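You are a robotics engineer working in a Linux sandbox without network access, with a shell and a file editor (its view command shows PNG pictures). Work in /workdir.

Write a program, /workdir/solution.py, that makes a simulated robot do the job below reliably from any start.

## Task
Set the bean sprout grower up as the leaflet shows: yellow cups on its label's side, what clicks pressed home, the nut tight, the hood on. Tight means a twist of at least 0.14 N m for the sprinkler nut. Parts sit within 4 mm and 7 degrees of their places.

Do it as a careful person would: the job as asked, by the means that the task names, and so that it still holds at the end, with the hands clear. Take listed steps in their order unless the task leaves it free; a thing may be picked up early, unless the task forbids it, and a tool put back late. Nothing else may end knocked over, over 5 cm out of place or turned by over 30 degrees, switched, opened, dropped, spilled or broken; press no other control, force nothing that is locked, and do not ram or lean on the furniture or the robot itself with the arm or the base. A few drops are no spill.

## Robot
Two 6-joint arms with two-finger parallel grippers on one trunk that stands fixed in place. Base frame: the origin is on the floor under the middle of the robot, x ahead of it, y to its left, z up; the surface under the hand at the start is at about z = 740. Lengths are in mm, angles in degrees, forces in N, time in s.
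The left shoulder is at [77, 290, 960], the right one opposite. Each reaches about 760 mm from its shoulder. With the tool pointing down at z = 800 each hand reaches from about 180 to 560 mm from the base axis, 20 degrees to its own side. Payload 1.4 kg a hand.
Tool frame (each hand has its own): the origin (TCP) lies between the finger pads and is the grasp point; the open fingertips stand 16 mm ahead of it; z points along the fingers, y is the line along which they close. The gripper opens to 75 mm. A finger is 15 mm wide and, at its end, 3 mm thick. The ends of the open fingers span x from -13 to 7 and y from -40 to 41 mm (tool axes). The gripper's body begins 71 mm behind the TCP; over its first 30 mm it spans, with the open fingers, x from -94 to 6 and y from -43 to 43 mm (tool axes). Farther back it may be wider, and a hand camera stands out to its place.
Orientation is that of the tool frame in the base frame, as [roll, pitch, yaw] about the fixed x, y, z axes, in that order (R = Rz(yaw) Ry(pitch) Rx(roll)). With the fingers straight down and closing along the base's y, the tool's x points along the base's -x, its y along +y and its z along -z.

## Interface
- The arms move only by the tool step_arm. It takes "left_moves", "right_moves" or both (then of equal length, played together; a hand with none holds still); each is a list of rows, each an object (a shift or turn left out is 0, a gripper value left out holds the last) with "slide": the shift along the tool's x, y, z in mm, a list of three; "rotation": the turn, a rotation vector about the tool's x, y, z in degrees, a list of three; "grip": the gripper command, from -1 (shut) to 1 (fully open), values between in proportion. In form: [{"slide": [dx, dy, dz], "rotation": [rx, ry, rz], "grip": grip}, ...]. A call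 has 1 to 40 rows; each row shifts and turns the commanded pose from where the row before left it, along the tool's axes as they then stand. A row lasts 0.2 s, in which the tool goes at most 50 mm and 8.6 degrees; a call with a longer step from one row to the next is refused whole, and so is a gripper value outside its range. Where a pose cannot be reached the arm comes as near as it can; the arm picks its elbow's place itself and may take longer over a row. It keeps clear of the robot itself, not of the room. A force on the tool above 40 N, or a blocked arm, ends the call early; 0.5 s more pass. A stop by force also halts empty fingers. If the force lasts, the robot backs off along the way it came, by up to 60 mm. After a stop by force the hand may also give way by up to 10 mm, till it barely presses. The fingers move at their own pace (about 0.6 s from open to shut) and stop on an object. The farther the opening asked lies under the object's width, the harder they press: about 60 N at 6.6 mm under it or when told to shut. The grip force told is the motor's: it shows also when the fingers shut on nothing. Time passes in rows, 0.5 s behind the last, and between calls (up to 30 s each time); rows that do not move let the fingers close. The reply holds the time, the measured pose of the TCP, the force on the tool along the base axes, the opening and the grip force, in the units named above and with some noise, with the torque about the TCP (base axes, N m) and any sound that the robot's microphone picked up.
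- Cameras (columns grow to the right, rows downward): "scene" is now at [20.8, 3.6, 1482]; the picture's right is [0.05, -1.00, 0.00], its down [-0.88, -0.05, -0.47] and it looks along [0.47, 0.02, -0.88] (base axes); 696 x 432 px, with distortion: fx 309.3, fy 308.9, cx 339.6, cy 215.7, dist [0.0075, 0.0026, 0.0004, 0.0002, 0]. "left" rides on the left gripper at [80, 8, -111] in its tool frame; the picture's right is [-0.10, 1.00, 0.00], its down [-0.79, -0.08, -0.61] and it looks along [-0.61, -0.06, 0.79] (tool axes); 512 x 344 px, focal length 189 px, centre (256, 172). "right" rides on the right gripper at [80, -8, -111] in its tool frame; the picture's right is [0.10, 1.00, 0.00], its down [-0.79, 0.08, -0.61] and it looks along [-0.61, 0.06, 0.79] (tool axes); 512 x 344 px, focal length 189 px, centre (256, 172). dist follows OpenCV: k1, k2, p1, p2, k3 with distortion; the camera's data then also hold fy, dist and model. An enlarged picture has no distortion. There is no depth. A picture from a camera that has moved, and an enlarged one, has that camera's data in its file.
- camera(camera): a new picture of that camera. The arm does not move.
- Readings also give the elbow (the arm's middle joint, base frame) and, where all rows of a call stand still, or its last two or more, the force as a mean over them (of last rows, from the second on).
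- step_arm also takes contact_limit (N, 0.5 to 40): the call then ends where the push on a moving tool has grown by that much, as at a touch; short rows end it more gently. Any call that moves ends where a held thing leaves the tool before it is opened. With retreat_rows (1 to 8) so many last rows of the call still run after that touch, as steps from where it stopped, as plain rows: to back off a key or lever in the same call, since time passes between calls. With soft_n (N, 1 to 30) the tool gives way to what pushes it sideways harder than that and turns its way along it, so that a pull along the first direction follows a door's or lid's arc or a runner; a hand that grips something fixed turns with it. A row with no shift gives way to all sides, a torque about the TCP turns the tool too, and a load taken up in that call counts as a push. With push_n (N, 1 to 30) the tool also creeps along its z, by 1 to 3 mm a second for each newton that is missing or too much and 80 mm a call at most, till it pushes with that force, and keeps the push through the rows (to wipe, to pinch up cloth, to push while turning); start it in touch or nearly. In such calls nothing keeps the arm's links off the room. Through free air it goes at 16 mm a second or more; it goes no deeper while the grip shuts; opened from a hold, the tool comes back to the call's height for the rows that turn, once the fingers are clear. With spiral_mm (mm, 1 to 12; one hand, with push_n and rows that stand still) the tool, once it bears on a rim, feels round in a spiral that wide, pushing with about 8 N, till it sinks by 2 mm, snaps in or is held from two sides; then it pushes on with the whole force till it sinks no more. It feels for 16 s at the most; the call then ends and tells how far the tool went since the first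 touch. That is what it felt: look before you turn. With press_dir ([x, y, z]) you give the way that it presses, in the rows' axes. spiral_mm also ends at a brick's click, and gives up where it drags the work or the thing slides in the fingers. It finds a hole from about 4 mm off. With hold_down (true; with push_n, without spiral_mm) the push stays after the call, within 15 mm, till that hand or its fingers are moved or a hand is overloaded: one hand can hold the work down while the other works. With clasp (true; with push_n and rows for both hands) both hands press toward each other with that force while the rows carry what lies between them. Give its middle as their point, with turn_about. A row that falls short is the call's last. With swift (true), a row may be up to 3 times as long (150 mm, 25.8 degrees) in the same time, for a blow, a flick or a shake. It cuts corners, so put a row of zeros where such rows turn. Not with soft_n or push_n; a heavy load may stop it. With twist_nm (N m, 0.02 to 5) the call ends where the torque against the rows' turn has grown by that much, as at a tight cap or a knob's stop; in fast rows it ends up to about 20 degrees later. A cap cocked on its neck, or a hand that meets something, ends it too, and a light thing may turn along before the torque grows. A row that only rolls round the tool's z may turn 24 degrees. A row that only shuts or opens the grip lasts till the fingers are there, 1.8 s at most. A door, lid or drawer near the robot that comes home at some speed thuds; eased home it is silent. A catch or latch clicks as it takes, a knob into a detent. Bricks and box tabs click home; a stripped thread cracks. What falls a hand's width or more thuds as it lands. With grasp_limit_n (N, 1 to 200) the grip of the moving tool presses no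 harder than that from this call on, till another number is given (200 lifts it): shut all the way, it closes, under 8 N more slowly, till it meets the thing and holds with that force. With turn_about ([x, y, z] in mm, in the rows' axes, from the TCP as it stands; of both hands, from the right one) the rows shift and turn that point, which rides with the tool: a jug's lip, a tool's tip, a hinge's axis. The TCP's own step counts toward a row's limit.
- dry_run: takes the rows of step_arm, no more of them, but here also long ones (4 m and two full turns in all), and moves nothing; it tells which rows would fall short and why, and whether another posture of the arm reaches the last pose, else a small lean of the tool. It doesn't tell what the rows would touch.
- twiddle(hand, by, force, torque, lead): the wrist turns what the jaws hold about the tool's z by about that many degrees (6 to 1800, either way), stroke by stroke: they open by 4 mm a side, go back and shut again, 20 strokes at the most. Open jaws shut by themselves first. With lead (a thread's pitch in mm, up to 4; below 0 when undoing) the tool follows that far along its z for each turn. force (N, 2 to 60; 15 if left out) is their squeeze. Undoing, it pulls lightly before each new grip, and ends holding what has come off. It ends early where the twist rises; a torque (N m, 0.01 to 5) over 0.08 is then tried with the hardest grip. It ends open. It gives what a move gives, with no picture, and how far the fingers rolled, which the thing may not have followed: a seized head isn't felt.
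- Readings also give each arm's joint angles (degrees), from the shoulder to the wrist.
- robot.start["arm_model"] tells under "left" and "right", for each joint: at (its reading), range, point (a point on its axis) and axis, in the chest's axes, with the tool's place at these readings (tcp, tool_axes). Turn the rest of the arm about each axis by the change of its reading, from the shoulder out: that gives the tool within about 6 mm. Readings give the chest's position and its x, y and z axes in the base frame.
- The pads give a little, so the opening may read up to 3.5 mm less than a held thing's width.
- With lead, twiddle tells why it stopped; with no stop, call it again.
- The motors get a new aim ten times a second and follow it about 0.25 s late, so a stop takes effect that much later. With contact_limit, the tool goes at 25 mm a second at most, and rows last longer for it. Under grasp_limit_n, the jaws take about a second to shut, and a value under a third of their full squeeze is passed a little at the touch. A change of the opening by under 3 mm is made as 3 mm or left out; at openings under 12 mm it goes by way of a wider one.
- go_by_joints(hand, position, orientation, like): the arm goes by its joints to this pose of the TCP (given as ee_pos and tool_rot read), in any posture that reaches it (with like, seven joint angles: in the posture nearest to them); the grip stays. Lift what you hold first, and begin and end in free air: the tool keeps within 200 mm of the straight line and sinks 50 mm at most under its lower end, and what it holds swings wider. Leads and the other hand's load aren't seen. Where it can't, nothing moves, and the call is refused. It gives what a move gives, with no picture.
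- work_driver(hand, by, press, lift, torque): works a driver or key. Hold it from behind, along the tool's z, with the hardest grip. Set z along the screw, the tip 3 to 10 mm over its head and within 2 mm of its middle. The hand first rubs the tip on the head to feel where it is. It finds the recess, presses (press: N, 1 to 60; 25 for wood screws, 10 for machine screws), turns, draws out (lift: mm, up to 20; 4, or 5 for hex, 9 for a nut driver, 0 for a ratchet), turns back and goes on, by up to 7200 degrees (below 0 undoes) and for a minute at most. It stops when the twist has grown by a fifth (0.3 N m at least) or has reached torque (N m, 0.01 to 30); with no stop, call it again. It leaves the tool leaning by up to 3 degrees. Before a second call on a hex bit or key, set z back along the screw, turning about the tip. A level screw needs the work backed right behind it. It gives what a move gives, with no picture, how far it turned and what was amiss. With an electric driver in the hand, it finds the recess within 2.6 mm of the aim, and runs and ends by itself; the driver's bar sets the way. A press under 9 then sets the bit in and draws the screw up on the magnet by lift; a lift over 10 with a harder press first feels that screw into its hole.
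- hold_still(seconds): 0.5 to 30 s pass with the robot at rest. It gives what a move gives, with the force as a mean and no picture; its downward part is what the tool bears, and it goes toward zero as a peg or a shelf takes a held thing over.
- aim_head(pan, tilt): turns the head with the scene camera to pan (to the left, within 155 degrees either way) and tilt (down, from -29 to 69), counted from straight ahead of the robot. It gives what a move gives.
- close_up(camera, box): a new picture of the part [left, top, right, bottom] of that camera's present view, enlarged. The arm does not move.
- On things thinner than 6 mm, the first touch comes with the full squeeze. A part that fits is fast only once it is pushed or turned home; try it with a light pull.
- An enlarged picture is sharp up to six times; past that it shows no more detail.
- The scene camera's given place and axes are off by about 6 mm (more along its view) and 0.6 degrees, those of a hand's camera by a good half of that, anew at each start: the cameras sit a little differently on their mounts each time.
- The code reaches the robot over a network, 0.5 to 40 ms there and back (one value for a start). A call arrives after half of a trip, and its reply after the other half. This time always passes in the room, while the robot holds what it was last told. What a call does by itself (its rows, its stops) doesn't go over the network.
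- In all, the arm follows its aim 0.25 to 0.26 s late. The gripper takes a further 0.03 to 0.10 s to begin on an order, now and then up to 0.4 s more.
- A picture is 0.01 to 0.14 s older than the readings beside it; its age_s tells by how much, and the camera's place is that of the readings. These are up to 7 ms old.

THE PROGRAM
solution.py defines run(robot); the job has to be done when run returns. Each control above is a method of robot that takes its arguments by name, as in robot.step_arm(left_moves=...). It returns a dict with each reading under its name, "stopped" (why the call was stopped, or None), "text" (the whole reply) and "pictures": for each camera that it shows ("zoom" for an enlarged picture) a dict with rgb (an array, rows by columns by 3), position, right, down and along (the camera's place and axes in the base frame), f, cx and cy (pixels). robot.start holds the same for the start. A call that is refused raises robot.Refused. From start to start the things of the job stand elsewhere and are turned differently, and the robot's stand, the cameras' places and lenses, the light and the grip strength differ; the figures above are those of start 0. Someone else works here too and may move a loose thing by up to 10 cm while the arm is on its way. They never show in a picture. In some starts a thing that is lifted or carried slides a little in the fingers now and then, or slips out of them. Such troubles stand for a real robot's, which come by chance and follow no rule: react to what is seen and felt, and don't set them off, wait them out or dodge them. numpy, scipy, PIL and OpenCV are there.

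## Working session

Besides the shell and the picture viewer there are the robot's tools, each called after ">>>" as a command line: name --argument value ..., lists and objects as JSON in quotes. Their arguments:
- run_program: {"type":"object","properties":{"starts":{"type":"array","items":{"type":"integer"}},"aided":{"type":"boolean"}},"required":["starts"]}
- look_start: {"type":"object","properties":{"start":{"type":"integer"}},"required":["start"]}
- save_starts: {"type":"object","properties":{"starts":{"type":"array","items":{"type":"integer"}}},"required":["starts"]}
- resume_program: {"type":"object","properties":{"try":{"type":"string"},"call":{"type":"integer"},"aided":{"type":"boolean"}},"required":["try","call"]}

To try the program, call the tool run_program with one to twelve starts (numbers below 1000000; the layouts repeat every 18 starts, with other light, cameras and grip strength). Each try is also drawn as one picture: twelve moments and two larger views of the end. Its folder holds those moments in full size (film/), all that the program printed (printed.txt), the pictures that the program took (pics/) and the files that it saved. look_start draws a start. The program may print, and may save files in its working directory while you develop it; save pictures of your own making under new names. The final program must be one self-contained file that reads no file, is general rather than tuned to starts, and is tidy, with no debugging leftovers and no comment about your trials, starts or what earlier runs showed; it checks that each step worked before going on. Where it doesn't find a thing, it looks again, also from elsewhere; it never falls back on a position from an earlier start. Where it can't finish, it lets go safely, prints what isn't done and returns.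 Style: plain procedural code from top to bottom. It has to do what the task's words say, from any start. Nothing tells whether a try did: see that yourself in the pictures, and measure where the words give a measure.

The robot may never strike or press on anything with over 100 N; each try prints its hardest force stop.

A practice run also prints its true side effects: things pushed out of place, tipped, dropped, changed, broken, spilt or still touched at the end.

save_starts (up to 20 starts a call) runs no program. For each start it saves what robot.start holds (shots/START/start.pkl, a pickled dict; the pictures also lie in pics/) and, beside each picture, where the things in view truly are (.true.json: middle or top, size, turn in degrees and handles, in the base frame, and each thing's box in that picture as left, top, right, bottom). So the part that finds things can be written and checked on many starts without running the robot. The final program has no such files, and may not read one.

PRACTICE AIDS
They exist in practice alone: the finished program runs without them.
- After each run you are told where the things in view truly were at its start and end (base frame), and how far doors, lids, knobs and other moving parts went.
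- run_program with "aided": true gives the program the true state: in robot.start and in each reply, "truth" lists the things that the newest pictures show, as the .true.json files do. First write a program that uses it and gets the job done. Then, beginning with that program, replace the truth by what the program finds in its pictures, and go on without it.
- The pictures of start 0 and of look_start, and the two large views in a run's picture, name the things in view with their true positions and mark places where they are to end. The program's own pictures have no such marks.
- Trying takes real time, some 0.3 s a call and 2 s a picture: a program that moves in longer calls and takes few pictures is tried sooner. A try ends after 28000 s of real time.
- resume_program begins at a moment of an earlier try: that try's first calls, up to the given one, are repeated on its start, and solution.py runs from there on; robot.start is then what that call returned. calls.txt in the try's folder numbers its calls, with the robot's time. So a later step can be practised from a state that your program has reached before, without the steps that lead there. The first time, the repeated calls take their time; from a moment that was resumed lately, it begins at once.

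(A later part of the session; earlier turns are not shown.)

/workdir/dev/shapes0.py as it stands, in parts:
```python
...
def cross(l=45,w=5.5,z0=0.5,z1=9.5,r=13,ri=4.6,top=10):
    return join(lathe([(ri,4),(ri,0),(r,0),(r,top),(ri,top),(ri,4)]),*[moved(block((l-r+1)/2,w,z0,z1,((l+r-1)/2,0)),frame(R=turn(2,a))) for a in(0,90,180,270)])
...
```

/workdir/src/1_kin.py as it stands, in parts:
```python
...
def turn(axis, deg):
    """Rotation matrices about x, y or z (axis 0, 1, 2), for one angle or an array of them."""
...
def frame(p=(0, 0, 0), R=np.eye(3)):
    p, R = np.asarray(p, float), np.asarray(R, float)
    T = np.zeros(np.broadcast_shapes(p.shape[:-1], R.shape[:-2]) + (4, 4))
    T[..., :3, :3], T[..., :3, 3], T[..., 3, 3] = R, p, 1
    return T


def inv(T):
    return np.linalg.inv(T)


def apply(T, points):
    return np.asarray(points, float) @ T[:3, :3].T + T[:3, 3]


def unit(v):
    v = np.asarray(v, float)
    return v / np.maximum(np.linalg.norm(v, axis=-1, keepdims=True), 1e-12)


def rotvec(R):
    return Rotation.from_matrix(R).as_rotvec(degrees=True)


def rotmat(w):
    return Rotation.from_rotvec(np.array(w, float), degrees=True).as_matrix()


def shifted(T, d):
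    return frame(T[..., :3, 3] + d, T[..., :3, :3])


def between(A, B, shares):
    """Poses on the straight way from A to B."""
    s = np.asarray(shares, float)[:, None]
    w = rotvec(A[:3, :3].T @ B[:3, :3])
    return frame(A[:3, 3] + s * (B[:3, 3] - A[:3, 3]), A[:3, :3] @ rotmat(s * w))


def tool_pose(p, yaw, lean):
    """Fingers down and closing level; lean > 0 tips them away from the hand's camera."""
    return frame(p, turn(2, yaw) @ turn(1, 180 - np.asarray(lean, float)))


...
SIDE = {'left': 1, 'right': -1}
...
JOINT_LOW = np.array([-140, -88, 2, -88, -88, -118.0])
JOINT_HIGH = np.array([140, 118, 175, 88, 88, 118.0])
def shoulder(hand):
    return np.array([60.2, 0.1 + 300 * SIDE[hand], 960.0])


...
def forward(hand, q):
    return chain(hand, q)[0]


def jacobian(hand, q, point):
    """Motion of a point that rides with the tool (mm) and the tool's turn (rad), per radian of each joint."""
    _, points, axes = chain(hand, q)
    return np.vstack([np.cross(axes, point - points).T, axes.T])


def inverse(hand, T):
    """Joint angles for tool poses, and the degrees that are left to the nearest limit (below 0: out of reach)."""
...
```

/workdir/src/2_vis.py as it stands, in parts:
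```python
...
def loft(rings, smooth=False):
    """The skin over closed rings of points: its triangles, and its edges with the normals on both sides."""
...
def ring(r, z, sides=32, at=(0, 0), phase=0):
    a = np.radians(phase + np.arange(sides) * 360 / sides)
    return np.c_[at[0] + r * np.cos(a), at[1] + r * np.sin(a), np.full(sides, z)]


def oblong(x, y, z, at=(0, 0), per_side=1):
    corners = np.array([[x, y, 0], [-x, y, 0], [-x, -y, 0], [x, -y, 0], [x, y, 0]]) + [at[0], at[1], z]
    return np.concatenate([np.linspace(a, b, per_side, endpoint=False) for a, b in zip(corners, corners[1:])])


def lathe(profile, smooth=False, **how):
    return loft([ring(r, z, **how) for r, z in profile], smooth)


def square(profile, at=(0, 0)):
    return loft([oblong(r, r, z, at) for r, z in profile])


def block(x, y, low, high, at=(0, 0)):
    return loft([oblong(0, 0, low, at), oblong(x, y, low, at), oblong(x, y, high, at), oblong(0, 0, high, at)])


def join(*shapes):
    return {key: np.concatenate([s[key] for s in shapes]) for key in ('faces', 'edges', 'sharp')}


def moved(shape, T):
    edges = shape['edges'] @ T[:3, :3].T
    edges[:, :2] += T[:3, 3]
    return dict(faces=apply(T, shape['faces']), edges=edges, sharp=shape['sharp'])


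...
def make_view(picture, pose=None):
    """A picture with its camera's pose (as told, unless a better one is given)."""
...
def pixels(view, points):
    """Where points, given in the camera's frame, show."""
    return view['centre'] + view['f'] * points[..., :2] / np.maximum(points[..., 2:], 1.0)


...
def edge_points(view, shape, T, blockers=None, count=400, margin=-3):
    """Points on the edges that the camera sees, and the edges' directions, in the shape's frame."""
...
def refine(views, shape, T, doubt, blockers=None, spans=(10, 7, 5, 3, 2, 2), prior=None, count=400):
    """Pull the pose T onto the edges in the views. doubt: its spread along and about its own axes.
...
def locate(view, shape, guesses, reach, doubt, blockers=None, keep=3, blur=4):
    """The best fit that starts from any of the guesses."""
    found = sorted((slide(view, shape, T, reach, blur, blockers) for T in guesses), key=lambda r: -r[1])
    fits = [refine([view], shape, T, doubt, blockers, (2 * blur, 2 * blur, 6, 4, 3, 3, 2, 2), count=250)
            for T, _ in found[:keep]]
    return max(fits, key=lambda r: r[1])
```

View /tmp/a.png

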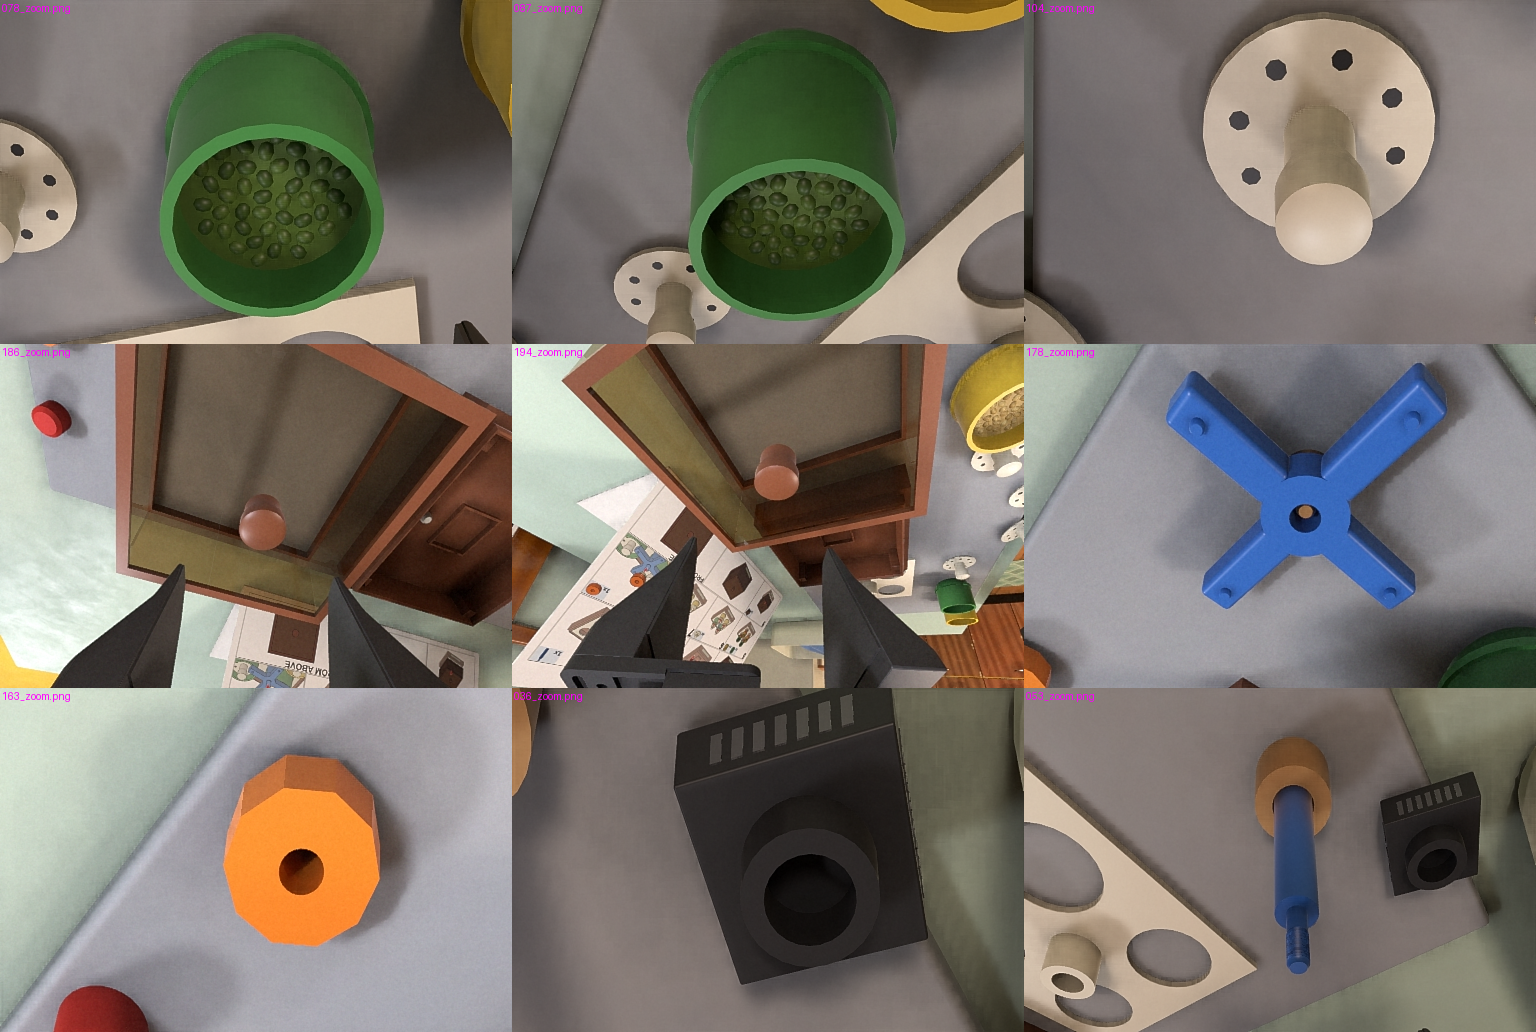

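```bash
cd /workdir && cat > src/3_parts.py <<'E'

# ---------------------------------------------------------------- the parts (origin: middle of the underside)

CORNERS = [(1, 1), (1, -1), (-1, 1), (-1, -1)]
QUARTERS = [frame(R=turn(2, a)) for a in (0, 90, 180, 270)]
SHAPES = {
    'board': block(170, 410, -9, 0),
    'tank': join(square([(0, 0), (92, 0), (92, 36), (85, 36), (85, 47.3), (83.4, 50), (82, 50), (82, 5), (0, 5)]),
                 square([(25, 5), (23.6, 5), (23.6, 12), (21.4, 12), (21.4, 5), (20, 5)]),
                 lathe([(0, 5), (5, 5), (5, 12.7), (3.6, 15.1), (0, 15.1)], at=(0, -48), sides=20),
                 *[block(6, 6, 5, 38.4, (76 * a, 76 * b)) for a, b in CORNERS]),
    'cap': lathe([(4, 8), (5.5, 8), (5.5, 0), (11, 0), (11, 17), (8, 20), (0, 20)]),
    'pump': join(square([(0, 0), (20, 0), (20, 20), (9, 20)]),
                 lathe([(14, 20), (13.1, 20), (13.1, 30), (8.7, 30), (8.7, 18), (0, 18)])),
    'deck': join(square([(78, 0), (79.5, 0), (79.5, 4.5), (78, 4.5)]),
                 lathe([(16, 4.5), (15, 4.5), (15, 30), (8.5, 30), (8.5, 0)]),
                 *[loft([oblong(39.75, 39.75, 0, (39.75 * a, 39.75 * b), 8), ring(26.1, 0, 32, (40 * a, 40 * b), 45),
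                         ring(26.1, 4.5, 32, (40 * a, 40 * b), 45), oblong(39.75, 39.75, 4.5, (39.75 * a, 39.75 * b), 8)])
                   for a, b in CORNERS]),
    'riser': lathe([(0, 0), (8, 0), (8, 82), (3.9, 82), (3.9, 106), (2.9, 107), (0, 107)], sides=24),
    'holder': lathe([(0, 0), (16.1, 0), (16.1, 20), (8.8, 20), (8.8, 0)]),
    'cup': lathe([(0, 0), (25, 0), (25, 7), (29, 7), (29, 10), (27.3, 10), (27.3, 55), (24.15, 55), (24.15, 33),
                  (0, 33)]),
    'weight': join(lathe([(0, 0), (23, 0), (23, 2.5), (0, 2.5)]),
                   lathe([(0, 2.5), (7.1, 2.5), (7.1, 12.6), (9.1, 18.3), (9.1, 27), (5, 30.4), (0, 31)], True, sides=20)),
    'cross': join(lathe([(4.5, 4), (4.5, 0), (13.2, 0), (13.2, 10), (4.5, 10), (4.5, 4)]),
                  *[moved(block(16.5, 5.6, 0.6, 9.3, (28.5, 0)), T) for T in QUARTERS]),
    'nut': join(lathe([(3, 0), (15, 0), (15, 14.6), (3, 14.6)], sides=10),
                lathe([(5.3, 14.61), (4.3, 14.61), (4.3, 13.6)], sides=20)),
    'hood': join(square([(83, 100), (90.5, 100), (90.5, 105), (82, 105), (82, 100), (83, 100)]),
                 square([(88, 0), (90.5, 0), (90.5, 6), (87.3, 6), (87.3, 0), (88, 0)]),
                 lathe([(0, 105), (11.9, 105), (11.9, 112), (13.9, 119), (13.9, 125), (7, 128.6), (0, 129)], True)),
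}

# Solids to keep clear of: x, y, bottom, top, half length, half width, corner radius, wall (99: filled)
SOLIDS = {
    'table': [(0, 0, -60, 0, 900, 900, 0, 999)],
    'board': [(0, 0, -30, 0, 170, 410, 0, 999)],
    'tank': [(0, 0, 0, 36, 92, 92, 0, 10), (0, 0, 0, 50, 85, 85, 0, 3), (0, 0, 0, 5, 92, 92, 0, 99),
             (0, 0, 0, 12, 23.6, 23.6, 0, 2.2)],
    'cap': [(0, 0, 0, 20, 11, 11, 11, 99)],
    'pump': [(0, 0, 0, 20, 20, 20, 0, 99), (0, 0, 20, 30, 13.1, 13.1, 13.1, 99)],
    'deck': [(0, 0, 0, 4.5, 79.5, 79.5, 0, 99), (0, 0, 0, 30, 15, 15, 15, 99)],
    'riser': [(0, 0, 0, 82, 8, 8, 8, 99), (0, 0, 82, 107, 4, 4, 4, 99)],
    'holder': [(0, 0, 0, 20, 16, 16, 16, 99)],
    'cup': [(0, 0, 0, 55, 27.3, 27.3, 27.3, 3.2), (0, 0, 0, 33, 27.3, 27.3, 27.3, 99)],
    'weight': [(0, 0, 0, 3, 23, 23, 23, 99), (0, 0, 0, 31, 9.1, 9.1, 9.1, 99)],
    'cross': [(0, 0, 0, 10, 45, 5.6, 0, 99), (0, 0, 0, 10, 5.6, 45, 0, 99), (0, 0, 0, 10, 13.2, 13.2, 13.2, 99)],
    'nut': [(0, 0, 0, 15, 14.3, 14.3, 14.3, 99)],
    'hood': [(0, 0, 0, 105, 90.5, 90.5, 0, 99), (0, 0, 105, 129, 13.9, 13.9, 13.9, 99)],
}

# width: between the pads; tips: height of the fingertips on the part; out: from the part's axis to the pads;
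# facets: the turn from one grip to the next; squeeze: N; free: lift that frees it; repeat: turn that leaves it the same;
# entry: how far above its seat it starts to engage; play: how far off it may come down; press: N
PARTS = {
    'cap': dict(width=22, tips=4, out=0, facets=5, squeeze=50, free=10, repeat=5, entry=10, play=0.6, press=30),
    'pump': dict(width=26.2, tips=21, out=0, facets=5, squeeze=50, free=10, repeat=90, entry=7, play=0.6, press=30),
    'deck': dict(width=30, tips=9, out=0, facets=5, squeeze=50, free=12, repeat=90, entry=11.6, play=0.6, press=30),
    'riser': dict(width=16, tips=55, out=0, facets=5, squeeze=50, free=28, repeat=5, entry=45.4, play=0.35, press=30),
    'cup': dict(width=54.6, tips=33, out=0, facets=5, squeeze=15, free=10, repeat=5, entry=7, play=0.5, press=30),
    'weight': dict(width=18.2, tips=13, out=0, facets=5, squeeze=30, free=10, repeat=5, entry=22, play=0.5, press=5),
    'cross': dict(width=11.2, tips=-1, out=28, facets=90, squeeze=50, free=15, repeat=90, entry=25, play=0.35, press=30),
    'nut': dict(width=28.5, tips=3, out=0, facets=36, squeeze=30, free=10, repeat=1, entry=3, play=0.35, press=3),
    'hood': dict(width=27.8, tips=110, out=0, facets=5, squeeze=60, free=10, repeat=90, entry=14, play=1.0, press=30),
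}

# The fingers' sections: z, far x, outer and inner face (from the pad), near x
FINGER = np.array([(-58, -94, 30, 5, 6), (-45, -65, 20.4, 4, 6), (-30, -45, 14.1, 2, 6), (-15, -28, 7.7, 0.35, 6),
                   (-4.2, -22, 5.5, 0.45, 6), (3, -16, 4.3, 0.25, 6), (11.1, -9, 2.9, 0.35, 6), (16, -7, 2.95, 0.8, 4.2)])


def fingers(width, grow=0.0):
    rings = np.array([[[near + grow, outer + grow, z], [far - grow, inner + 0.5 + grow, z], [far - grow, inner - grow, z],
                       [near - 0.5 + grow, inner - grow, z]] for z, far, outer, inner, near in FINGER[1:]])
    rings = rings + [0, width / 2, grow]
    rings = np.concatenate([rings, np.tile(rings[-1].mean(0), (1, 4, 1))])
    return join(loft(rings, True), loft(rings[:, ::-1] * [1, -1, 1], True))


def hand_balls(hand, width):
    """Balls (x, y, z, radius) that fill the fingers, the gripper, its camera and the wrist."""
    balls = [(-44, 0, -135, 32), (-44, 0, -166, 55), (-44, 0, -240, 50), (90, 9 * SIDE[hand], -121, 17)]
    balls += [(x, 6 * SIDE[hand], -122, 9) for x in (10, 25, 40, 55, 70)]
    balls += [(x, y, -86, 18) for x in (-80, -56, -32, -8) for y in (-29, 0, 29)]
    for z in (14.2, 9, 3, -4, -12, -22, -33, -45, -58):
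        far, outer, near = (np.interp(z, FINGER[:, 0], FINGER[:, k]) for k in (1, 2, 4))
        r = outer / 2 + 0.3
        for x in np.linspace(far + r, near - r, 3 if z > 0 else 4):
            balls += [(x, side * (width / 2 + r), z, r) for side in (1, -1)]
    return np.array(balls)


def part_balls(kind):
    """Small balls on the rims of a part."""
    rims = [oblong(a - 2, b - 2, z, (x, y), 1 + int(max(a, b) / 14)) if corner == 0 else ring(a - 2, z, 8, (x, y))
            for x, y, low, high, a, b, corner, _ in SOLIDS[kind] for z in np.linspace(low + 2, high - 2, 2 + int((high - low) / 40))]
    return np.pad(np.concatenate(rims), ((0, 0), (0, 1)), constant_values=2)


def gaps(poses, balls, things):
    """For each pose of the balls, the least distance to each of the things."""
    points = poses[:, None, :3, 3] + balls[:, :3] @ poses[:, :3, :3].transpose(0, 2, 1)
    least = np.full((len(poses), len(things)), 99.0)
    for k, thing in enumerate(things):
        p = apply(inv(thing['pose']), points)
        for x, y, low, high, a, b, corner, wall in thing['solids']:
            u, v = np.abs(p[..., 0] - x) - a + corner, np.abs(p[..., 1] - y) - b + corner
            side = np.hypot(np.maximum(u, 0), np.maximum(v, 0)) + np.minimum(np.maximum(u, v), 0) - corner
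            side, up = np.maximum(side, -side - wall), np.maximum(p[..., 2] - high, low - p[..., 2])
            gap = np.hypot(np.maximum(side, 0), np.maximum(up, 0)) + np.minimum(np.maximum(side, up), 0)
            least[:, k] = np.minimum(least[:, k], (gap - balls[:, 3]).min(1))
    return least
E
cat > src/4_arm.py <<'E'

# ---------------------------------------------------------------- moving the soft arms

ARMS, THINGS, SCENE = {}, {}, {}
STIFFNESS = np.array([80, 80, 80, 10, 10, 10.0])     # N m per radian
UP = np.array([0, 0, 1.0])


class Trouble(Exception):
    """A step did not go as it should."""


def told_pose(reply, hand):
    return frame(reply[hand + '_ee_pos'], Rotation.from_euler('xyz', reply[hand + '_tool_rot'], degrees=True).as_matrix())


def new_arm(robot, hand):
    """q: joints as read; aim: as ordered; sag and band: middle and half width of the lag that friction leaves;
    bias: what the readings of the joints and the arm's place are off by, and spread its covariance."""
    T, view = told_pose(robot.start, hand), make_view(robot.start['pictures'][hand])
    q, mount = inverse(hand, T)[0], inv(T) @ view['pose']
    return dict(robot=robot, hand=hand, q=q, aim=q, width=robot.start[hand + '_width'], held=None, grip=None,
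                sag=np.array([0, -0.2, -0.1, 0, 0, 0]), band=np.array([0.2, 1.3, 0.62, 0.75, 0.55, 0.6]),
                bias=np.zeros(9), spread=np.diag(np.square([1.2, 1.2, 1.2, 2.2, 2.2, 3.5, 4, 4, 4])),
                told_mount=mount, mount=mount, lens=view)


def tool(arm, q=None):
    """Where the tool truly is, at the present or other joint readings."""
    return shifted(forward(arm['hand'], (arm['q'] if q is None else q) + arm['bias'][:6]), arm['bias'][6:])


def joints(arm, T):
    """The joint readings at which the tool truly has these poses, and the room that is left."""
    q = inverse(arm['hand'], shifted(T, -arm['bias'][6:]))
    read = q[0] - arm['bias'][:6]
    limits = np.minimum(read - JOINT_LOW, JOINT_HIGH - read).min(-1)
    return read, np.minimum(np.minimum(q[1] + 3, limits), read[..., 2] - 22)


def rates(arm, point, q=None):
    """How a point that rides with the tool moves (mm) and the tool turns (degrees), per degree of each joint."""
    J = jacobian(arm['hand'], (arm['q'] if q is None else q) + arm['bias'][:6], point - arm['bias'][6:])
    return np.vstack([np.radians(J[:3]), J[3:]])


def order(arm, control, **arguments):
    reply = getattr(arm['robot'], control)(**arguments)
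    for each in ARMS.values():
        each['q'] = inverse(each['hand'], told_pose(reply, each['hand']))[0]
        each['width'] = reply[each['hand'] + '_width']
    log_reply(arm, control, reply)  #D
    return reply


def go_by_joints(arm, q):
    T = forward(arm['hand'], q)
    order(arm, 'go_by_joints', hand=arm['hand'], position=T[:3, 3].tolist(),
          orientation=Rotation.from_matrix(T[:3, :3]).as_euler('xyz', degrees=True).tolist())
    arm['aim'] = q


def send(arm, aims, width=None, **how):
    """Order the joints through these aims, and the fingers to a width. Gives the replies' text."""
    rows, pose, text = [], forward(arm['hand'], arm['aim']), ''
    for aim in aims:
        step = inv(pose) @ forward(arm['hand'], aim)
        count = 1 + int(max(np.linalg.norm(step[:3, 3]) / 44, np.linalg.norm(rotvec(step[:3, :3])) / 7.6))
        for T in forward(arm['hand'], np.linspace(arm['aim'], aim, count + 1)[1:]):
            step, pose = (inv(pose) @ T).round(9), T
            rows.append(dict(slide=step[:3, 3].tolist(), rotation=rotvec(step[:3, :3]).tolist()))
        arm['aim'] = aim
    if width is not None:
        rows[0]['grip'] = float(np.clip(width / 37.5 - 1, -1, 1))
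    for k in range(0, len(rows), 40):
        reply = order(arm, 'step_arm', **{arm['hand'] + '_moves': rows[k:k + 40]}, **how)
        text += reply['text']
        if reply['stopped']:
            go_by_joints(arm, arm['q'] + arm['sag'])
            raise Trouble('the %s arm was stopped: %s' % (arm['hand'], reply['stopped']))
    return text


def learn_lag(arm, way):
    miss = np.clip(arm['aim'] - arm['q'] - arm['sag'] - way * arm['band'], -1.5, 1.5) * np.abs(way)
    arm['sag'] = arm['sag'] + miss * np.where(np.abs(miss) > 0.35, 0.7, 0.35)
    arm['band'] = np.maximum(arm['band'] + 0.1 * np.clip(miss, -0.3, 0.3) * way, 0.1)


def glide(arm, path, rest=2, width=None, free=True):
    """Take the joints along a path, each ordered ahead by its lag. free: nothing is touched at the end."""
    q, ahead, aims, run = arm['q'], arm['aim'] - arm['q'], [], np.zeros(6)
    for goal in path:
        way = np.sign(goal - q) * (np.abs(goal - q) > 0.02)
        ahead = np.where(way != 0, arm['sag'] + way * arm['band'], ahead)
        run = np.where(way * run < 0, 0, run) + goal - q
        aims.append(goal + ahead)
        q = goal
    text = send(arm, aims + aims[-1:] * rest, width)
    if free:
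        learn_lag(arm, np.sign(run) * (np.abs(run) > 0.6))
    return text


def straight(arm, T, stride=12, **how):
    """Move the tool along a straight line, stride mm a row."""
    here = tool(arm)
    step = inv(here) @ T
    count = 1 + int(max(np.linalg.norm(step[:3, 3]) / stride, np.linalg.norm(rotvec(step[:3, :3])) / 5))
    path, room = joints(arm, between(here, T, np.arange(1, count + 1) / count))
    if room.min() < -4:
        raise Trouble('out of the %s arm\'s reach' % arm['hand'])
    return glide(arm, path, **how)


def nudge(arm, step):
    """Turn some joints by a little while the others rest; a very small turn gets a run-up, to slide and not stick."""
    way, middle = np.sign(step), arm['q'] + arm['sag']
    small = way * (np.abs(step) < 0.45)
    run_up = [middle - small * (arm['band'] + 0.5)] * 2 if small.any() else []
    send(arm, run_up + [middle + step + way * arm['band']] * 4)
    learn_lag(arm, way)


def press(arm, point, force):
    """Push straight down through a point that rides with the tool; a force of 0 takes the push off."""
    wind = np.degrees(np.degrees(rates(arm, point)[2]) * -force / 1000 / STIFFNESS)
    aim = arm['q'] + arm['sag'] + wind + np.clip(wind, -arm['band'], arm['band'])
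    return send(arm, list(np.linspace(arm['aim'], aim, 4)[1:]) + [aim])


def set_fingers(arm, width, squeeze=200):
    send(arm, [arm['aim']], width, grasp_limit_n=squeeze)


# ---------------------------------------------------------------- finding a way

def in_the_way(arm, *leave_out):
    return [t for t in THINGS.values() if t is not arm['held'] and not any(t is other for other in leave_out)]


def load_balls(arm):
    balls = hand_balls(arm['hand'], arm['width'])
    if arm['held'] is None:
        return balls
    load = part_balls(arm['held']['kind'])
    return np.vstack([balls, np.c_[apply(inv(arm['grip']), load[:, :3]), load[:, 3]]])


def backed_off(arm, T):
    """Joint angles for the pose itself and for poses above it and nearer the shoulder."""
    inward = np.r_[unit(shoulder(arm['hand'])[:2] - T[:2, 3]), 0]
    q, room = joints(arm, shifted(T, np.array([up * UP + back * inward for up in (0, 35, 70, 110, 150, 200)
                                                for back in (0, 50, 120, -50)])))
    return np.vstack([q[:1], q[1:][room[1:] > 2]])


def spaced(arm, corners, stride):
    """Joint angles along the corners, the tool at most stride mm and a few degrees from one to the next."""
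    poses, path = tool(arm, np.array(corners)), []
    for a, b, A, B in zip(corners, corners[1:], poses, poses[1:]):
        count = max(np.linalg.norm(B[:3, 3] - A[:3, 3]) / stride, np.linalg.norm(rotvec(A[:3, :3].T @ B[:3, :3])) / 7,
                    np.abs(b - a).max() / 9)
        path += list(np.linspace(a, b, int(np.ceil(count)) + 1)[1:])
    return np.array(path + [corners[-1]])


def travel(arm, T, width=None, margin=22):
    """Take the tool to a pose by the shortest of some ways that keep clear of everything."""
    goal, room = joints(arm, T)
    if room < -4:
        raise Trouble('out of the %s arm\'s reach' % arm['hand'])
    balls, things = load_balls(arm), in_the_way(arm)
    if width is not None:
        balls = np.vstack([balls, hand_balls(arm['hand'], width)])
    ends = np.array([tool(arm), T])
    end_gaps = gaps(ends, balls, things)

    def shortfall(a, b):
        poses = tool(arm, spaced(arm, [a, b], 16))
        away = np.linalg.norm(poses[:, None, :3, 3] - ends[:, :3, 3], axis=2)
        wanted = np.minimum((end_gaps + 0.3 * away[..., None] - 2).min(1), margin)
        return max(0, (wanted - gaps(poses, balls, things)).max())

    outs, ins = backed_off(arm, ends[0]), backed_off(arm, T)
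    out_points, in_points = tool(arm, outs)[:, :3, 3], tool(arm, ins)[:, :3, 3]
    length = (np.linalg.norm(out_points - ends[0, :3, 3], axis=1)[:, None] + np.linalg.norm(in_points - T[:3, 3], axis=1)
              + np.linalg.norm(out_points[:, None] - in_points, axis=2))
    lack = np.maximum.outer([shortfall(arm['q'], q) for q in outs], [shortfall(q, goal) for q in ins])
    best, best_cost = None, np.inf
    for k in np.argsort(length + 60 * lack, axis=None)[:150]:
        i, j = np.unravel_index(k, length.shape)
        if length[i, j] + 60 * lack[i, j] >= best_cost:
            break
        lack[i, j] = max(lack[i, j], shortfall(outs[i], ins[j]))
        if length[i, j] + 60 * lack[i, j] < best_cost:
            best, best_cost = (i, j), length[i, j] + 60 * lack[i, j]
    note('travel', arm['hand'], T[:3, 3], 'len %.0f lack %.1f' % (length[best], lack[best]))  #D
    if lack[best] > margin - 6:
        raise Trouble('no free way for the %s arm' % arm['hand'])
    path = spaced(arm, [arm['q'], outs[best[0]], ins[best[1]], goal], 40 if arm['held'] is None else 28)
    glide(arm, path, width=width)


def park(arm):
    T = tool_pose([230, 480 * SIDE[arm['hand']], 1020], 0, 0)
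    if np.linalg.norm(tool(arm)[:3, 3] - T[:3, 3]) > 40:
        travel(arm, T)
E
cat > src/5_look.py <<'E'

# ---------------------------------------------------------------- looking with the hand cameras

def close_up(robot, camera, lens, pose, points, margin):
    """An enlarged picture that holds the points with margin mm around them."""
    seen = apply(inv(pose), points)
    seen[:, 2] = np.maximum(seen[:, 2], 30)
    uv, pad, size = pixels(lens, seen), margin * lens['f'] / seen[:, 2:], lens['size']
    low, high = np.clip((uv - pad).min(0), 0, size), np.clip((uv + pad).max(0), 0, size)
    half = size / 2 * max(((high - low) / size).max(), 1 / 6)
    middle = np.clip((low + high) / 2, half, size - half)
    return robot.close_up(camera=camera, box=np.r_[middle - half, middle + half].round().astype(int).tolist())['pictures']['zoom']


def hand_view(arm, points, margin):
    picture = close_up(arm['robot'], arm['hand'], arm['lens'], tool(arm) @ arm['mount'], points, margin)
    view = make_view(picture)
    arm['q'] = inverse(arm['hand'], view['pose'] @ inv(arm['told_mount']))[0]
    view['pose'] = tool(arm) @ arm['mount']
    return view


def outline(thing):
    return apply(thing['pose'], part_balls(thing['kind'])[:, :3])


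def faces_of(things):
    return np.concatenate([np.zeros((0, 3, 3))] + [apply(t['pose'], SHAPES[t['kind']]['faces']) for t in things
                                                   if t['kind'] in SHAPES and t['kind'] != 'board'])


def screens(arm, *wanted):
    """The faces that may hide the wanted things from the hand's camera."""
    if arm['held'] is not None:
        arm['held']['pose'] = tool(arm) @ inv(arm['grip'])
    others = [t for t in THINGS.values() if not any(t is w for w in wanted)
              and np.linalg.norm(t['pose'][:3, 3] - tool(arm)[:3, 3]) < 300]
    return np.concatenate([apply(tool(arm), fingers(arm['width'], 0.8)['faces']), faces_of(others)])


def find_mount(arm):
    """Learn from the open fingers where the camera truly sits on the hand."""
    view = hand_view(arm, apply(tool(arm), [[0, -38, 16], [0, 38, 16], [0, 0, -25]]), 10)
    T, score, _ = locate(view, fingers(arm['width']), [tool(arm) @ frame([0, 0, z]) for z in (-4, 0, 4)], 9,
                         [2.5, 2.5, 3, 0.25, 0.25, 0.25])
    show('mount', view, [(fingers(arm['width']), T)], None, score, (inv(tool(arm)) @ T)[:3, 3])  #D
    if score > 0.5:
        arm['mount'] = inv(T) @ view['pose']
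    return score > 0.5


def bias_rates(arm, T):
    """How a pose seen by the hand's camera changes with the arm's bias, along and about its own axes."""
    H = np.c_[rates(arm, T[:3, 3]), np.eye(6)[:, :3]]
    return np.vstack([T[:3, :3].T @ H[:3], T[:3, :3].T @ H[3:]])


def sight(arm, view, shape, expected, doubt, blockers, least=0.35):
    """Find a shape in the hand's view near its expected pose, and learn the arm's bias from where it shows."""
    doubt = np.asarray(doubt, float)
    spread = arm['spread'] + np.diag(np.square([0.15, 0.2, 0.2, 0.3, 0.3, 0.3, 0.3, 0.3, 0.3]))
    H = bias_rates(arm, expected)
    scatter = H @ spread @ H.T + np.diag(doubt ** 2)
    size = np.sqrt(np.diag(scatter))
    draws = np.random.default_rng(0).multivariate_normal(np.zeros(6), scatter, int(np.clip(4 * size.max() ** 2, 6, 40)))
    guesses = [expected] + [expected @ frame(d[:3], rotmat(d[3:])) for d in draws]
    T, score, info = locate(view, shape, guesses, 6 + 2.5 * size[:3].max(), 1.5 * size, blockers, 2 + len(draws) // 8, 5)
    show('sight', view, [(shape, T)], blockers, score, (inv(expected) @ T)[:3, 3], rotvec((inv(expected) @ T)[:3, :3]), size)  #D
    if score < least:
        return None
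    miss = inv(expected) @ T
    noise = np.linalg.inv(info + 1e-4 * np.eye(6)) + np.diag(np.square([0.5, 0.5, 0.5, 0.2, 0.2, 0.2]))
    gain = spread @ H.T @ np.linalg.inv(scatter + noise)
    arm['bias'] = arm['bias'] - gain @ np.r_[miss[:3, 3], rotvec(miss[:3, :3])]
    arm['spread'] = spread - gain @ H @ spread
    seen, view['pose'] = inv(view['pose']) @ T, tool(arm) @ arm['mount']
    return view['pose'] @ seen


def fitted():
    return [t for t in THINGS.values() if t['fitted']]


def sight_grower(arm, around, margin=25):
    """Find the tank with all that is in it."""
    tank, group = THINGS['tank'], fitted()
    shape = join(*[moved(SHAPES[t['kind']], inv(tank['pose']) @ t['pose']) for t in group])
    for doubt in ([2, 2, 1, 0.2, 0.2, 1], [10, 10, 1, 0.2, 0.2, 5]):
        view = hand_view(arm, around, margin)
        T = sight(arm, view, shape, SCENE['tank'], doubt, screens(arm, *group))
        if T is not None:
            shift = T @ inv(tank['pose'])
            for t in group:
                t['pose'] = shift @ t['pose']
            SCENE['tank'] = frame([T[0, 3], T[1, 3], SCENE['tank'][2, 3]], turn(2, heading(T)))
            return view
    raise Trouble('the tank is not where it was')


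def heading(T):
    return np.degrees(np.arctan2(T[1, 0], T[0, 0]))


def check_load(arm, doubt, views=()):
    """See how the held part sits in the fingers."""
    thing = arm['held']
    blockers = screens(arm, thing)
    view = hand_view(arm, outline(thing), 6 + 2 * doubt)
    T = tool(arm) @ inv(arm['grip'])
    pivot = tool(arm) @ frame([0, 0, 9])
    shape = moved(SHAPES[thing['kind']], inv(pivot) @ T)
    guesses = [pivot @ frame(R=turn(1, a * doubt)) for a in (0, -2, 2, -4, 4)]
    F, score, info = locate(view, shape, guesses, 2 + 2 * doubt, np.array([1, 0.5, 1, 0.7, 2, 0.7]) * doubt, screens(arm, thing))
    show('load', view, [(shape, F)], blockers, score, (inv(pivot) @ F)[:3, 3], rotvec((inv(pivot) @ F)[:3, :3]), np.sqrt(np.diag(np.linalg.inv(info + 1e-2 * np.eye(6)))))  #D
    if score < 0.3:
        raise Trouble('the %s is not seen in the fingers' % thing['name'])
    thing['pose'] = F @ inv(pivot) @ T
    arm['grip'] = inv(thing['pose']) @ tool(arm)
    return view
E
cat > src/7_job.py <<'E'

# ---------------------------------------------------------------- choosing a grip

LEANS = np.arange(-35, 56, 5)
SPARE = 14          # how much wider than a part the fingers open


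def grip_pose(kind, yaw, lean):
    """The tool's pose in the part's frame, with the lowest corner of the fingertips at the part's tip height."""
    part, lean = PARTS[kind], np.asarray(lean, float)
    c, s = np.cos(np.radians(lean)), np.sin(np.radians(lean))
    height = part['tips'] + np.max([(z - 9) * c + x * s for x, z in ((4.2, 16), (6, 11), (-7, 16), (-22, -4))], 0)
    at = np.stack([part['out'] + 0 * height, 0 * height, height], -1)
    return frame(R=turn(2, yaw)) @ tool_pose(at, 0, lean) @ frame([0, 0, -9])


def awkwardness(arm, poses, lift, width, things):
    """How ill each tool pose suits, with the way back along the fingers and a lift (inf: it cannot be done)."""
    ways = [poses, poses @ frame([0, 0, -40]), shifted(poses, lift * UP)]
    q, room = joints(arm, np.array(ways))
    room = room.min(0)
    cost = np.where(room > 2, 0.3 * np.maximum(16 - room, 0) ** 2 + (q[0, ..., 4] / 14) ** 2 + (q[0, ..., 5] / 35) ** 2, np.inf)
    able = np.isfinite(cost)
    if able.any():
        gap = np.min([gaps(T[able], hand_balls(arm['hand'], width), things) for T in ways], 0)
        cost[able] += np.where(gap.min(1) > 0.3, (np.maximum(12 - gap, 0) ** 2).sum(1), np.inf)
    return cost


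def choose_grip(arm, thing, seat, rise):
    """The best grip for taking a thing to its seat: its cost, the grip, and the seat turned to suit the arm."""
    part = PARTS[thing['kind']]
    yaws = np.arange(0, 360, 6 if part['facets'] == 36 else 5)
    grips = grip_pose(thing['kind'], yaws, LEANS[:, None])
    others, width = in_the_way(arm, thing), part['width'] + SPARE
    take = awkwardness(arm, thing['pose'] @ grips, part['free'] + 8, width, others + [thing])
    take[:, yaws % part['facets'] != 0] = np.inf
    put = awkwardness(arm, seat @ grips, rise, width, others + [dict(thing, pose=seat)])
    same = (yaws[:, None] - yaws) % part['repeat'] == 0
    cost = np.where(same, take[:, :, None] + put[:, None], np.inf) + (((LEANS - 22) / 5) ** 2)[:, None, None]
    lean, at_take, at_put = np.unravel_index(cost.argmin(), cost.shape)
    note('grip', arm['hand'], thing['name'], 'lean', LEANS[lean], 'yaw', yaws[at_take], yaws[at_put], 'cost %.0f %.0f %.0f' % (cost.min(), take[lean, at_take], put[lean, at_put]))  #D
    return cost.min(), grips[lean, at_take], yaws[at_put] - yaws[at_take]


# ---------------------------------------------------------------- taking and fitting a part

def take(arm, thing, grip):
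    part, shape = PARTS[thing['kind']], SHAPES[thing['kind']]
    width = min(part['width'] + SPARE, 75)
    travel(arm, thing['pose'] @ grip @ frame([0, 0, -40]), width)
    T = sight(arm, hand_view(arm, outline(thing), 22), shape, thing['pose'], [3, 3, 1.5, 1, 1, 2], screens(arm, thing))
    if T is None:
        raise Trouble('the %s is not where it was' % thing['name'])
    thing['pose'] = T
    straight(arm, T @ grip @ frame([0, 0, -6]))
    for _ in range(3):
        view = hand_view(arm, outline(thing), 6)
        T, score, _ = locate(view, shape, [thing['pose']], 5, [1.5, 1.5, 1.5, 0.5, 0.5, 0.7], screens(arm, thing), 1)
        show('near', view, [(shape, T)], screens(arm, thing), score, (inv(thing['pose']) @ T)[:3, 3], (inv(T @ grip) @ tool(arm))[:3, 3])  #D
        if score < 0.3:
            raise Trouble('the %s is not between the fingers' % thing['name'])
        thing['pose'] = T
        for _ in range(3):
            straight(arm, T @ grip, 6)
            miss = apply(inv(T @ grip) @ tool(arm), [0, 0, 9]) - [0, 0, 9]
            note('miss', miss)  #D
            if np.abs(miss).max() < 1.6:
                break
        break
    set_fingers(arm, 0, part['squeeze'])
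    note('width', arm['width'])  #D
    if abs(arm['width'] - part['width'] + 1) > 4:
        set_fingers(arm, width)
        raise Trouble('the fingers did not close on the %s' % thing['name'])
    seen = inv(tool(arm)) @ thing['pose']
    pads = apply(seen, grip[:3, 3] + 9 * grip[:3, 2])
    square_on = rotmat(np.degrees(np.cross(seen[:3, :3] @ grip[:3, 1] if part['facets'] > 5 else
                                           unit(np.array([0, 1, 0]) - seen[:3, 2] * seen[1, 2]), [0, 1, 0])))
    arm['held'], arm['grip'] = thing, inv(frame(pads * [1, 0, 1], square_on) @ frame(-pads) @ seen)
    straight(arm, shifted(tool(arm), (part['free'] + 8) * thing['pose'][:3, 2]), 8)
    check_load(arm, 1.2)


def landing(arm, tip, height):
    """The joints and the place of a point on the tool, once the shoulder alone has lowered it to a height."""
    q = arm['q'].copy()
    for _ in range(3):
        point = apply(tool(arm, q), tip)
        q[1] += (height - point[2]) / rates(arm, point, q)[2, 1]
    return q, point


def line_up(arm, mouth, play):
    """Trim the wrist until lowering the shoulder would bring the part's foot onto the mouth."""
    tip = inv(arm['grip'])[:3, 3]
    for _ in range(12):
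        q, point = landing(arm, tip, mouth[2])
        miss = (mouth - point)[:2]
        note('line', miss, 'gap %.1f' % (apply(tool(arm), tip)[2] - mouth[2]))  #D
        if np.linalg.norm(miss) < play:
            return
        J = rates(arm, point, q)
        J = J[:2] - np.outer(J[:2, 1], J[2] / J[2, 1])
        step = np.zeros(6)
        step[[3, 4]] = np.linalg.solve(J[:, [3, 4]], miss)
        if abs(step[4]) < 0.3:
            step[4], step[[3, 5]] = 0, np.linalg.solve(J[:, [3, 5]], miss)
        nudge(arm, np.clip(step, -2, 2) * (np.abs(step) * np.linalg.norm(J, axis=0) > 0.55 * play))


def poise(arm, seat, height):
    """Bring the part to where the shoulder alone lowers it to this height over its seat."""
    over = seat @ frame([0, 0, height])
    q = joints(arm, over @ arm['grip'])[0]
    q[1] += 6.5 / rates(arm, over[:3, 3], q)[2, 1]
    straight(arm, tool(arm, q), 8)


def height_over(arm, seat):
    return (inv(seat) @ tool(arm) @ inv(arm['grip']))[2, 3]


def insert(arm, base, place):
    """Bring the held part into its place, which is given in the frame of the base."""
    thing = arm['held']
    part = PARTS[thing['kind']]
    entry = part['entry']
    travel(arm, base['pose'] @ place @ frame([0, 0, entry + 22]) @ arm['grip'])
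    sight_grower(arm, outline(THINGS['tank']))
    for attempt in range(6):
        poise(arm, base['pose'] @ place, entry)
        wide = sight_grower(arm, outline(base), 10)
        before = arm['grip']
        near = check_load(arm, 0.8)
        blockers = screens(arm, base)
        T, score, info = refine([wide, near], SHAPES[base['kind']], base['pose'], [1, 1, 0.5, 0.3, 0.3, 0.5], blockers, (5, 4, 3, 3, 2, 2))
        show('base', near, [(SHAPES[base['kind']], T)], blockers, score, (inv(base['pose']) @ T)[:3, 3], np.sqrt(np.diag(np.linalg.inv(info + 1e-2 * np.eye(6)))))  #D
        base['pose'] = T
        seat = base['pose'] @ place
        mouth = apply(seat, [0, 0, entry])
        line_up(arm, mouth, part['play'])
        q = landing(arm, inv(arm['grip'])[:3, 3], mouth[2] - 5)[0]
        aim = q + arm['sag'] + np.eye(6)[1] * arm['band']
        send(arm, list(np.linspace(arm['q'] + arm['sag'], aim, 5)) + [aim])
        where(arm, seat, 'lowered')  #D
        if height_over(arm, seat) > entry - 2:
            press(arm, mouth, 2)
            where(arm, seat, 'pushed')  #D
        if height_over(arm, seat) < entry - 2:
            break
    else:
        raise Trouble('the %s does not go in' % thing['name'])
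    straight(arm, seat @ frame([0, 0, -2]) @ arm['grip'], 6, free=False)
    where(arm, seat, 'down')  #D
    for force in (3, 6, 10, 15, 20, 25, 30):
        if force > part['press']:
            break
        text = press(arm, apply(tool(arm), [0, 0, 9]), force)
        where(arm, seat, 'press %d' % force)  #D
        if 'click' in text:
            break
    press(arm, apply(tool(arm), [0, 0, 9]), 0)
    where(arm, seat, 'eased')  #D
    return seat


def let_go(arm):
    thing = arm['held']
    thing['pose'] = tool(arm) @ inv(arm['grip'])
    arm['held'] = None
    set_fingers(arm, min(PARTS[thing['kind']]['width'] + SPARE, 75))
    straight(arm, tool(arm) @ frame([0, 0, -40]))


def fit(thing, base, place):
    seat, rise = base['pose'] @ place, PARTS[thing['kind']]['entry'] + 22
    plans = {hand: choose_grip(arm, thing, seat, rise) for hand, arm in ARMS.items()}
    hand = min(plans, key=lambda h: plans[h][0])
    cost, grip, yaw = plans[hand]
    if not np.isfinite(cost):
        raise Trouble('no grip takes the %s to its place' % thing['name'])
    arm, place = ARMS[hand], place @ frame(R=turn(2, yaw))
    for other in ARMS.values():
        if other is not arm:
            park(other)
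    take(arm, thing, grip)
    insert(arm, base, place)
    let_go(arm)
    thing['pose'] = base['pose'] @ place
    view = hand_view(arm, outline(thing), 25)
    wide = sight_grower(arm, outline(THINGS['tank']))
    view['pose'] = wide['pose']
    thing['pose'] = base['pose'] @ place
    T, score, _ = locate(view, SHAPES[thing['kind']], [thing['pose']], 8, [2, 2, 3, 1, 1, 2], screens(arm, thing))
    show('placed', view, [(SHAPES[thing['kind']], T)], screens(arm, thing), score, (inv(base['pose']) @ T)[:3, 3], rotvec((inv(thing['pose']) @ T)[:3, :3]))  #D
    thing['pose'], thing['fitted'] = T, True


def get_bearings(arm):
    """Calibrate the arm on the tank."""
    find_mount(arm)
    middle = apply(THINGS['tank']['pose'], [0, 0, 150])
    out = middle[:2] - shoulder(arm['hand'])[:2]
    poses = tool_pose(middle - 40 * np.r_[unit(out), 0], np.degrees(np.arctan2(out[1], out[0])), np.arange(15, 55, 3))
    travel(arm, poses[np.argmax(joints(arm, poses)[1] > 8)], margin=50)
    sight_grower(arm, outline(THINGS['tank']), 40)
    sight_grower(arm, outline(THINGS['tank']), 5)
    note('bias', arm['bias'])  #D


def run(robot):
    begin_log(robot)  #D
    for hand in SIDE:
        ARMS[hand] = new_arm(robot, hand)
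    for hand, arm in ARMS.items():
        go_by_joints(arm, inverse(hand, tool_pose([230, 480 * SIDE[hand], 1020], 0, 0))[0])
    robot.aim_head(pan=0, tilt=56)
    survey(robot)
    get_bearings(ARMS['left'])
    park(ARMS['left'])
    get_bearings(ARMS['right'])
    T = THINGS
    steps = [('cap', 'tank', [0, -48, 5]), ('pump', 'tank', [0, 0, 5]), ('deck', 'tank', [0, 0, 38.4]),
             ('riser', 'deck', [0, 0, -15.4])]
    for colour, x in (('green', 40), ('yellow', -40)):
        names = sorted((n for n in T if n.startswith(colour)), key=lambda n: -T[n]['pose'][1, 3])
        steps += [(n, 'deck', [x, y, -2.5]) for n, y in zip(names, (40, -40))]
    cups = [s[0] for s in steps[4:]]
    weights = sorted((n for n in T if n.startswith('weight')), key=lambda n: -T[n]['pose'][1, 3])
    steps += [(weights[k], cup, [0, 0, 33]) for k, cup in zip((0, 3, 1, 2), cups)]
    steps += [('cross', 'riser', [0, 0, 82]), ('nut', 'riser', [0, 0, 104]), ('hood', 'tank', [0, 0, 36])]
    for name, base, at in steps[:STOP]:
        note('=====', name)  #D
        R = turn(2, 90 * round((heading(T['tank']['pose']) - heading(T[base]['pose'])) / 90)) if base in ('deck', 'tank') else turn(2, heading(T['tank']['pose']) - heading(T[base]['pose']))
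        fit(T[name], T[base], frame(R @ at, R))
        checkpoint(name)  #D
E
cat > dev/hooks.py <<'E'

# ================================================================ development hooks
import pickle, time
np.set_printoptions(precision=2, suppress=True, linewidth=200)
DEV = dict(n=0, calls=0, t=0, fits=[])
def note(*a):
    with open('trace.txt', 'a') as f: print('[%d %.0fs]' % (DEV['calls'], DEV['t']), *a, file=f)
def begin_log(robot):
    for name in ('step_arm', 'go_by_joints', 'close_up', 'camera', 'aim_head', 'hold_still', 'twiddle'):
        def wrap(f):
            def g(**k):
                DEV['calls'] += 1
                r = f(**k)
                if 'truth' in r: DEV['truth'] = r['truth']
                return r
            return g
        setattr(robot, name, wrap(getattr(robot, name)))
def log_reply(arm, control, reply):
    DEV['t'] = reply['t']; DEV['reply'] = reply
    extra = [l for l in reply['text'].split('\n') if l.split(':')[0] not in reply and 'joints allow' not in l and l.strip()]
    known = ('t', 'stopped', 'text', 'pictures', 'truth', 'chest position', 'chest axes', 'head pan, tilt')
    extra += ['%s=%s' % kv for kv in reply.items() if kv[0] not in known and not kv[0].startswith(('left', 'right'))]
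    if reply['stopped'] or extra: note('REPLY', control, reply['stopped'], extra)
def where(arm, seat, tag):
    D = inv(seat) @ tool(arm) @ inv(arm['grip']); r = DEV['reply']; h = arm['hand']
    note(tag, D[:3, 3], rotvec(D[:3, :3]), 'F', r[h + '_wrist_force'], 'w', arm['width'], 'sag', arm['sag'])
def show(tag, view, items, blockers, score, *more):
    DEV['n'] += 1
    im = np.ascontiguousarray((255 * (view['rgb'] / 255.) ** 0.7).astype(np.uint8)[..., ::-1])
    for shape, T in items:
        p, _ = edge_points(view, shape, T, blockers, 250)
        for u in pixels(view, apply(inv(view['pose']) @ T, p)):
            cv2.circle(im, tuple(np.round(u * 16).astype(int).tolist()), 8, (255, 255, 0), -1, cv2.LINE_AA, 4)
    cv2.imwrite('v%03d_%s.jpg' % (DEV['n'], tag), im)
    note('v%03d' % DEV['n'], tag, '%.2f' % score, *more)
    with open('fits.pkl', 'ab') as f:
        pickle.dump(dict(n=DEV['n'], tag=tag, call=DEV['calls'], pose=view['pose'], T=items[0][1], score=score,
                         things={k: (t['kind'], t['pose'], t['fitted']) for k, t in THINGS.items()},
                         arms={h: dict(tool=tool(a), width=a['width'], q=a['q'], held=a['held'] and a['held']['name']) for h, a in ARMS.items()},
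                         f=view['f'], centre=view['centre']), f)
def checkpoint(name):
    state = dict(calls=DEV['calls'], things=THINGS, scene={k: v for k, v in SCENE.items() if k not in ('robot', 'lens')},
                 arms={h: {k: (v if k != 'lens' else {a: v[a] for a in ('f', 'size', 'centre')}) for k, v in a.items() if k != 'robot'} for h, a in ARMS.items()})
    pickle.dump(state, open('state_%04d_%s.pkl' % (DEV['calls'], name.replace(' ', '_')), 'wb'))
    note('checkpoint', name)
E
cat > dev/truthsurvey.py <<'E'

def add(name, kind, pose):
    THINGS[name] = dict(name=name, kind=kind, pose=pose, solids=SOLIDS[kind], fitted=kind == 'tank')
def survey(robot):
    r = robot.camera(camera='scene'); count = {}
    K = {'cup deck': 'deck', 'soybean cup': 'yellow cup', 'mung bean cup': 'green cup', 'bean weight': 'weight', 'sprinkler cross': 'cross',
         'smoked hood': 'hood', 'drain cap': 'cap', 'water pump': 'pump', 'riser pipe': 'riser', 'sprinkler nut': 'nut'}
    for t in r['truth']:
        if t['name'] in K:
            n = K[t['name']]; kind = n.split()[-1]; count[n] = count.get(n, 0) + 1
            add(n + (' %d' % count[n] if kind in ('cup', 'weight') else ''), kind, frame(t['centre'][:2] + [t['foot_top_z'][0]], turn(2, t['yaw'] + 90)))
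    p = THINGS['riser']['pose'][:3, 3]
    add('holder', 'holder', frame(p)); add('tank', 'tank', frame(p + [30, -362, 0])); add('board', 'board', frame(p + [-30, -362, 0])); add('table', 'table', frame([500, 0, 740]))
    SCENE['tank'] = THINGS['tank']['pose']
E
cat > build.sh <<'E'
#!/bin/sh
# usage: build.sh [extra python appended]
cd /workdir
cat src/1_kin.py src/2_vis.py src/3_parts.py src/4_arm.py src/5_look.py ${SURVEY:-dev/truthsurvey.py} src/7_job.py dev/hooks.py > solution.py
echo "STOP = ${STOP:-99}" >> solution.py
for f in "$@"; do cat $f >> solution.py; done
python3 -c "import solution"
E
chmod +x build.sh; STOP=4 ./build.sh
```

```text
(no output)
```

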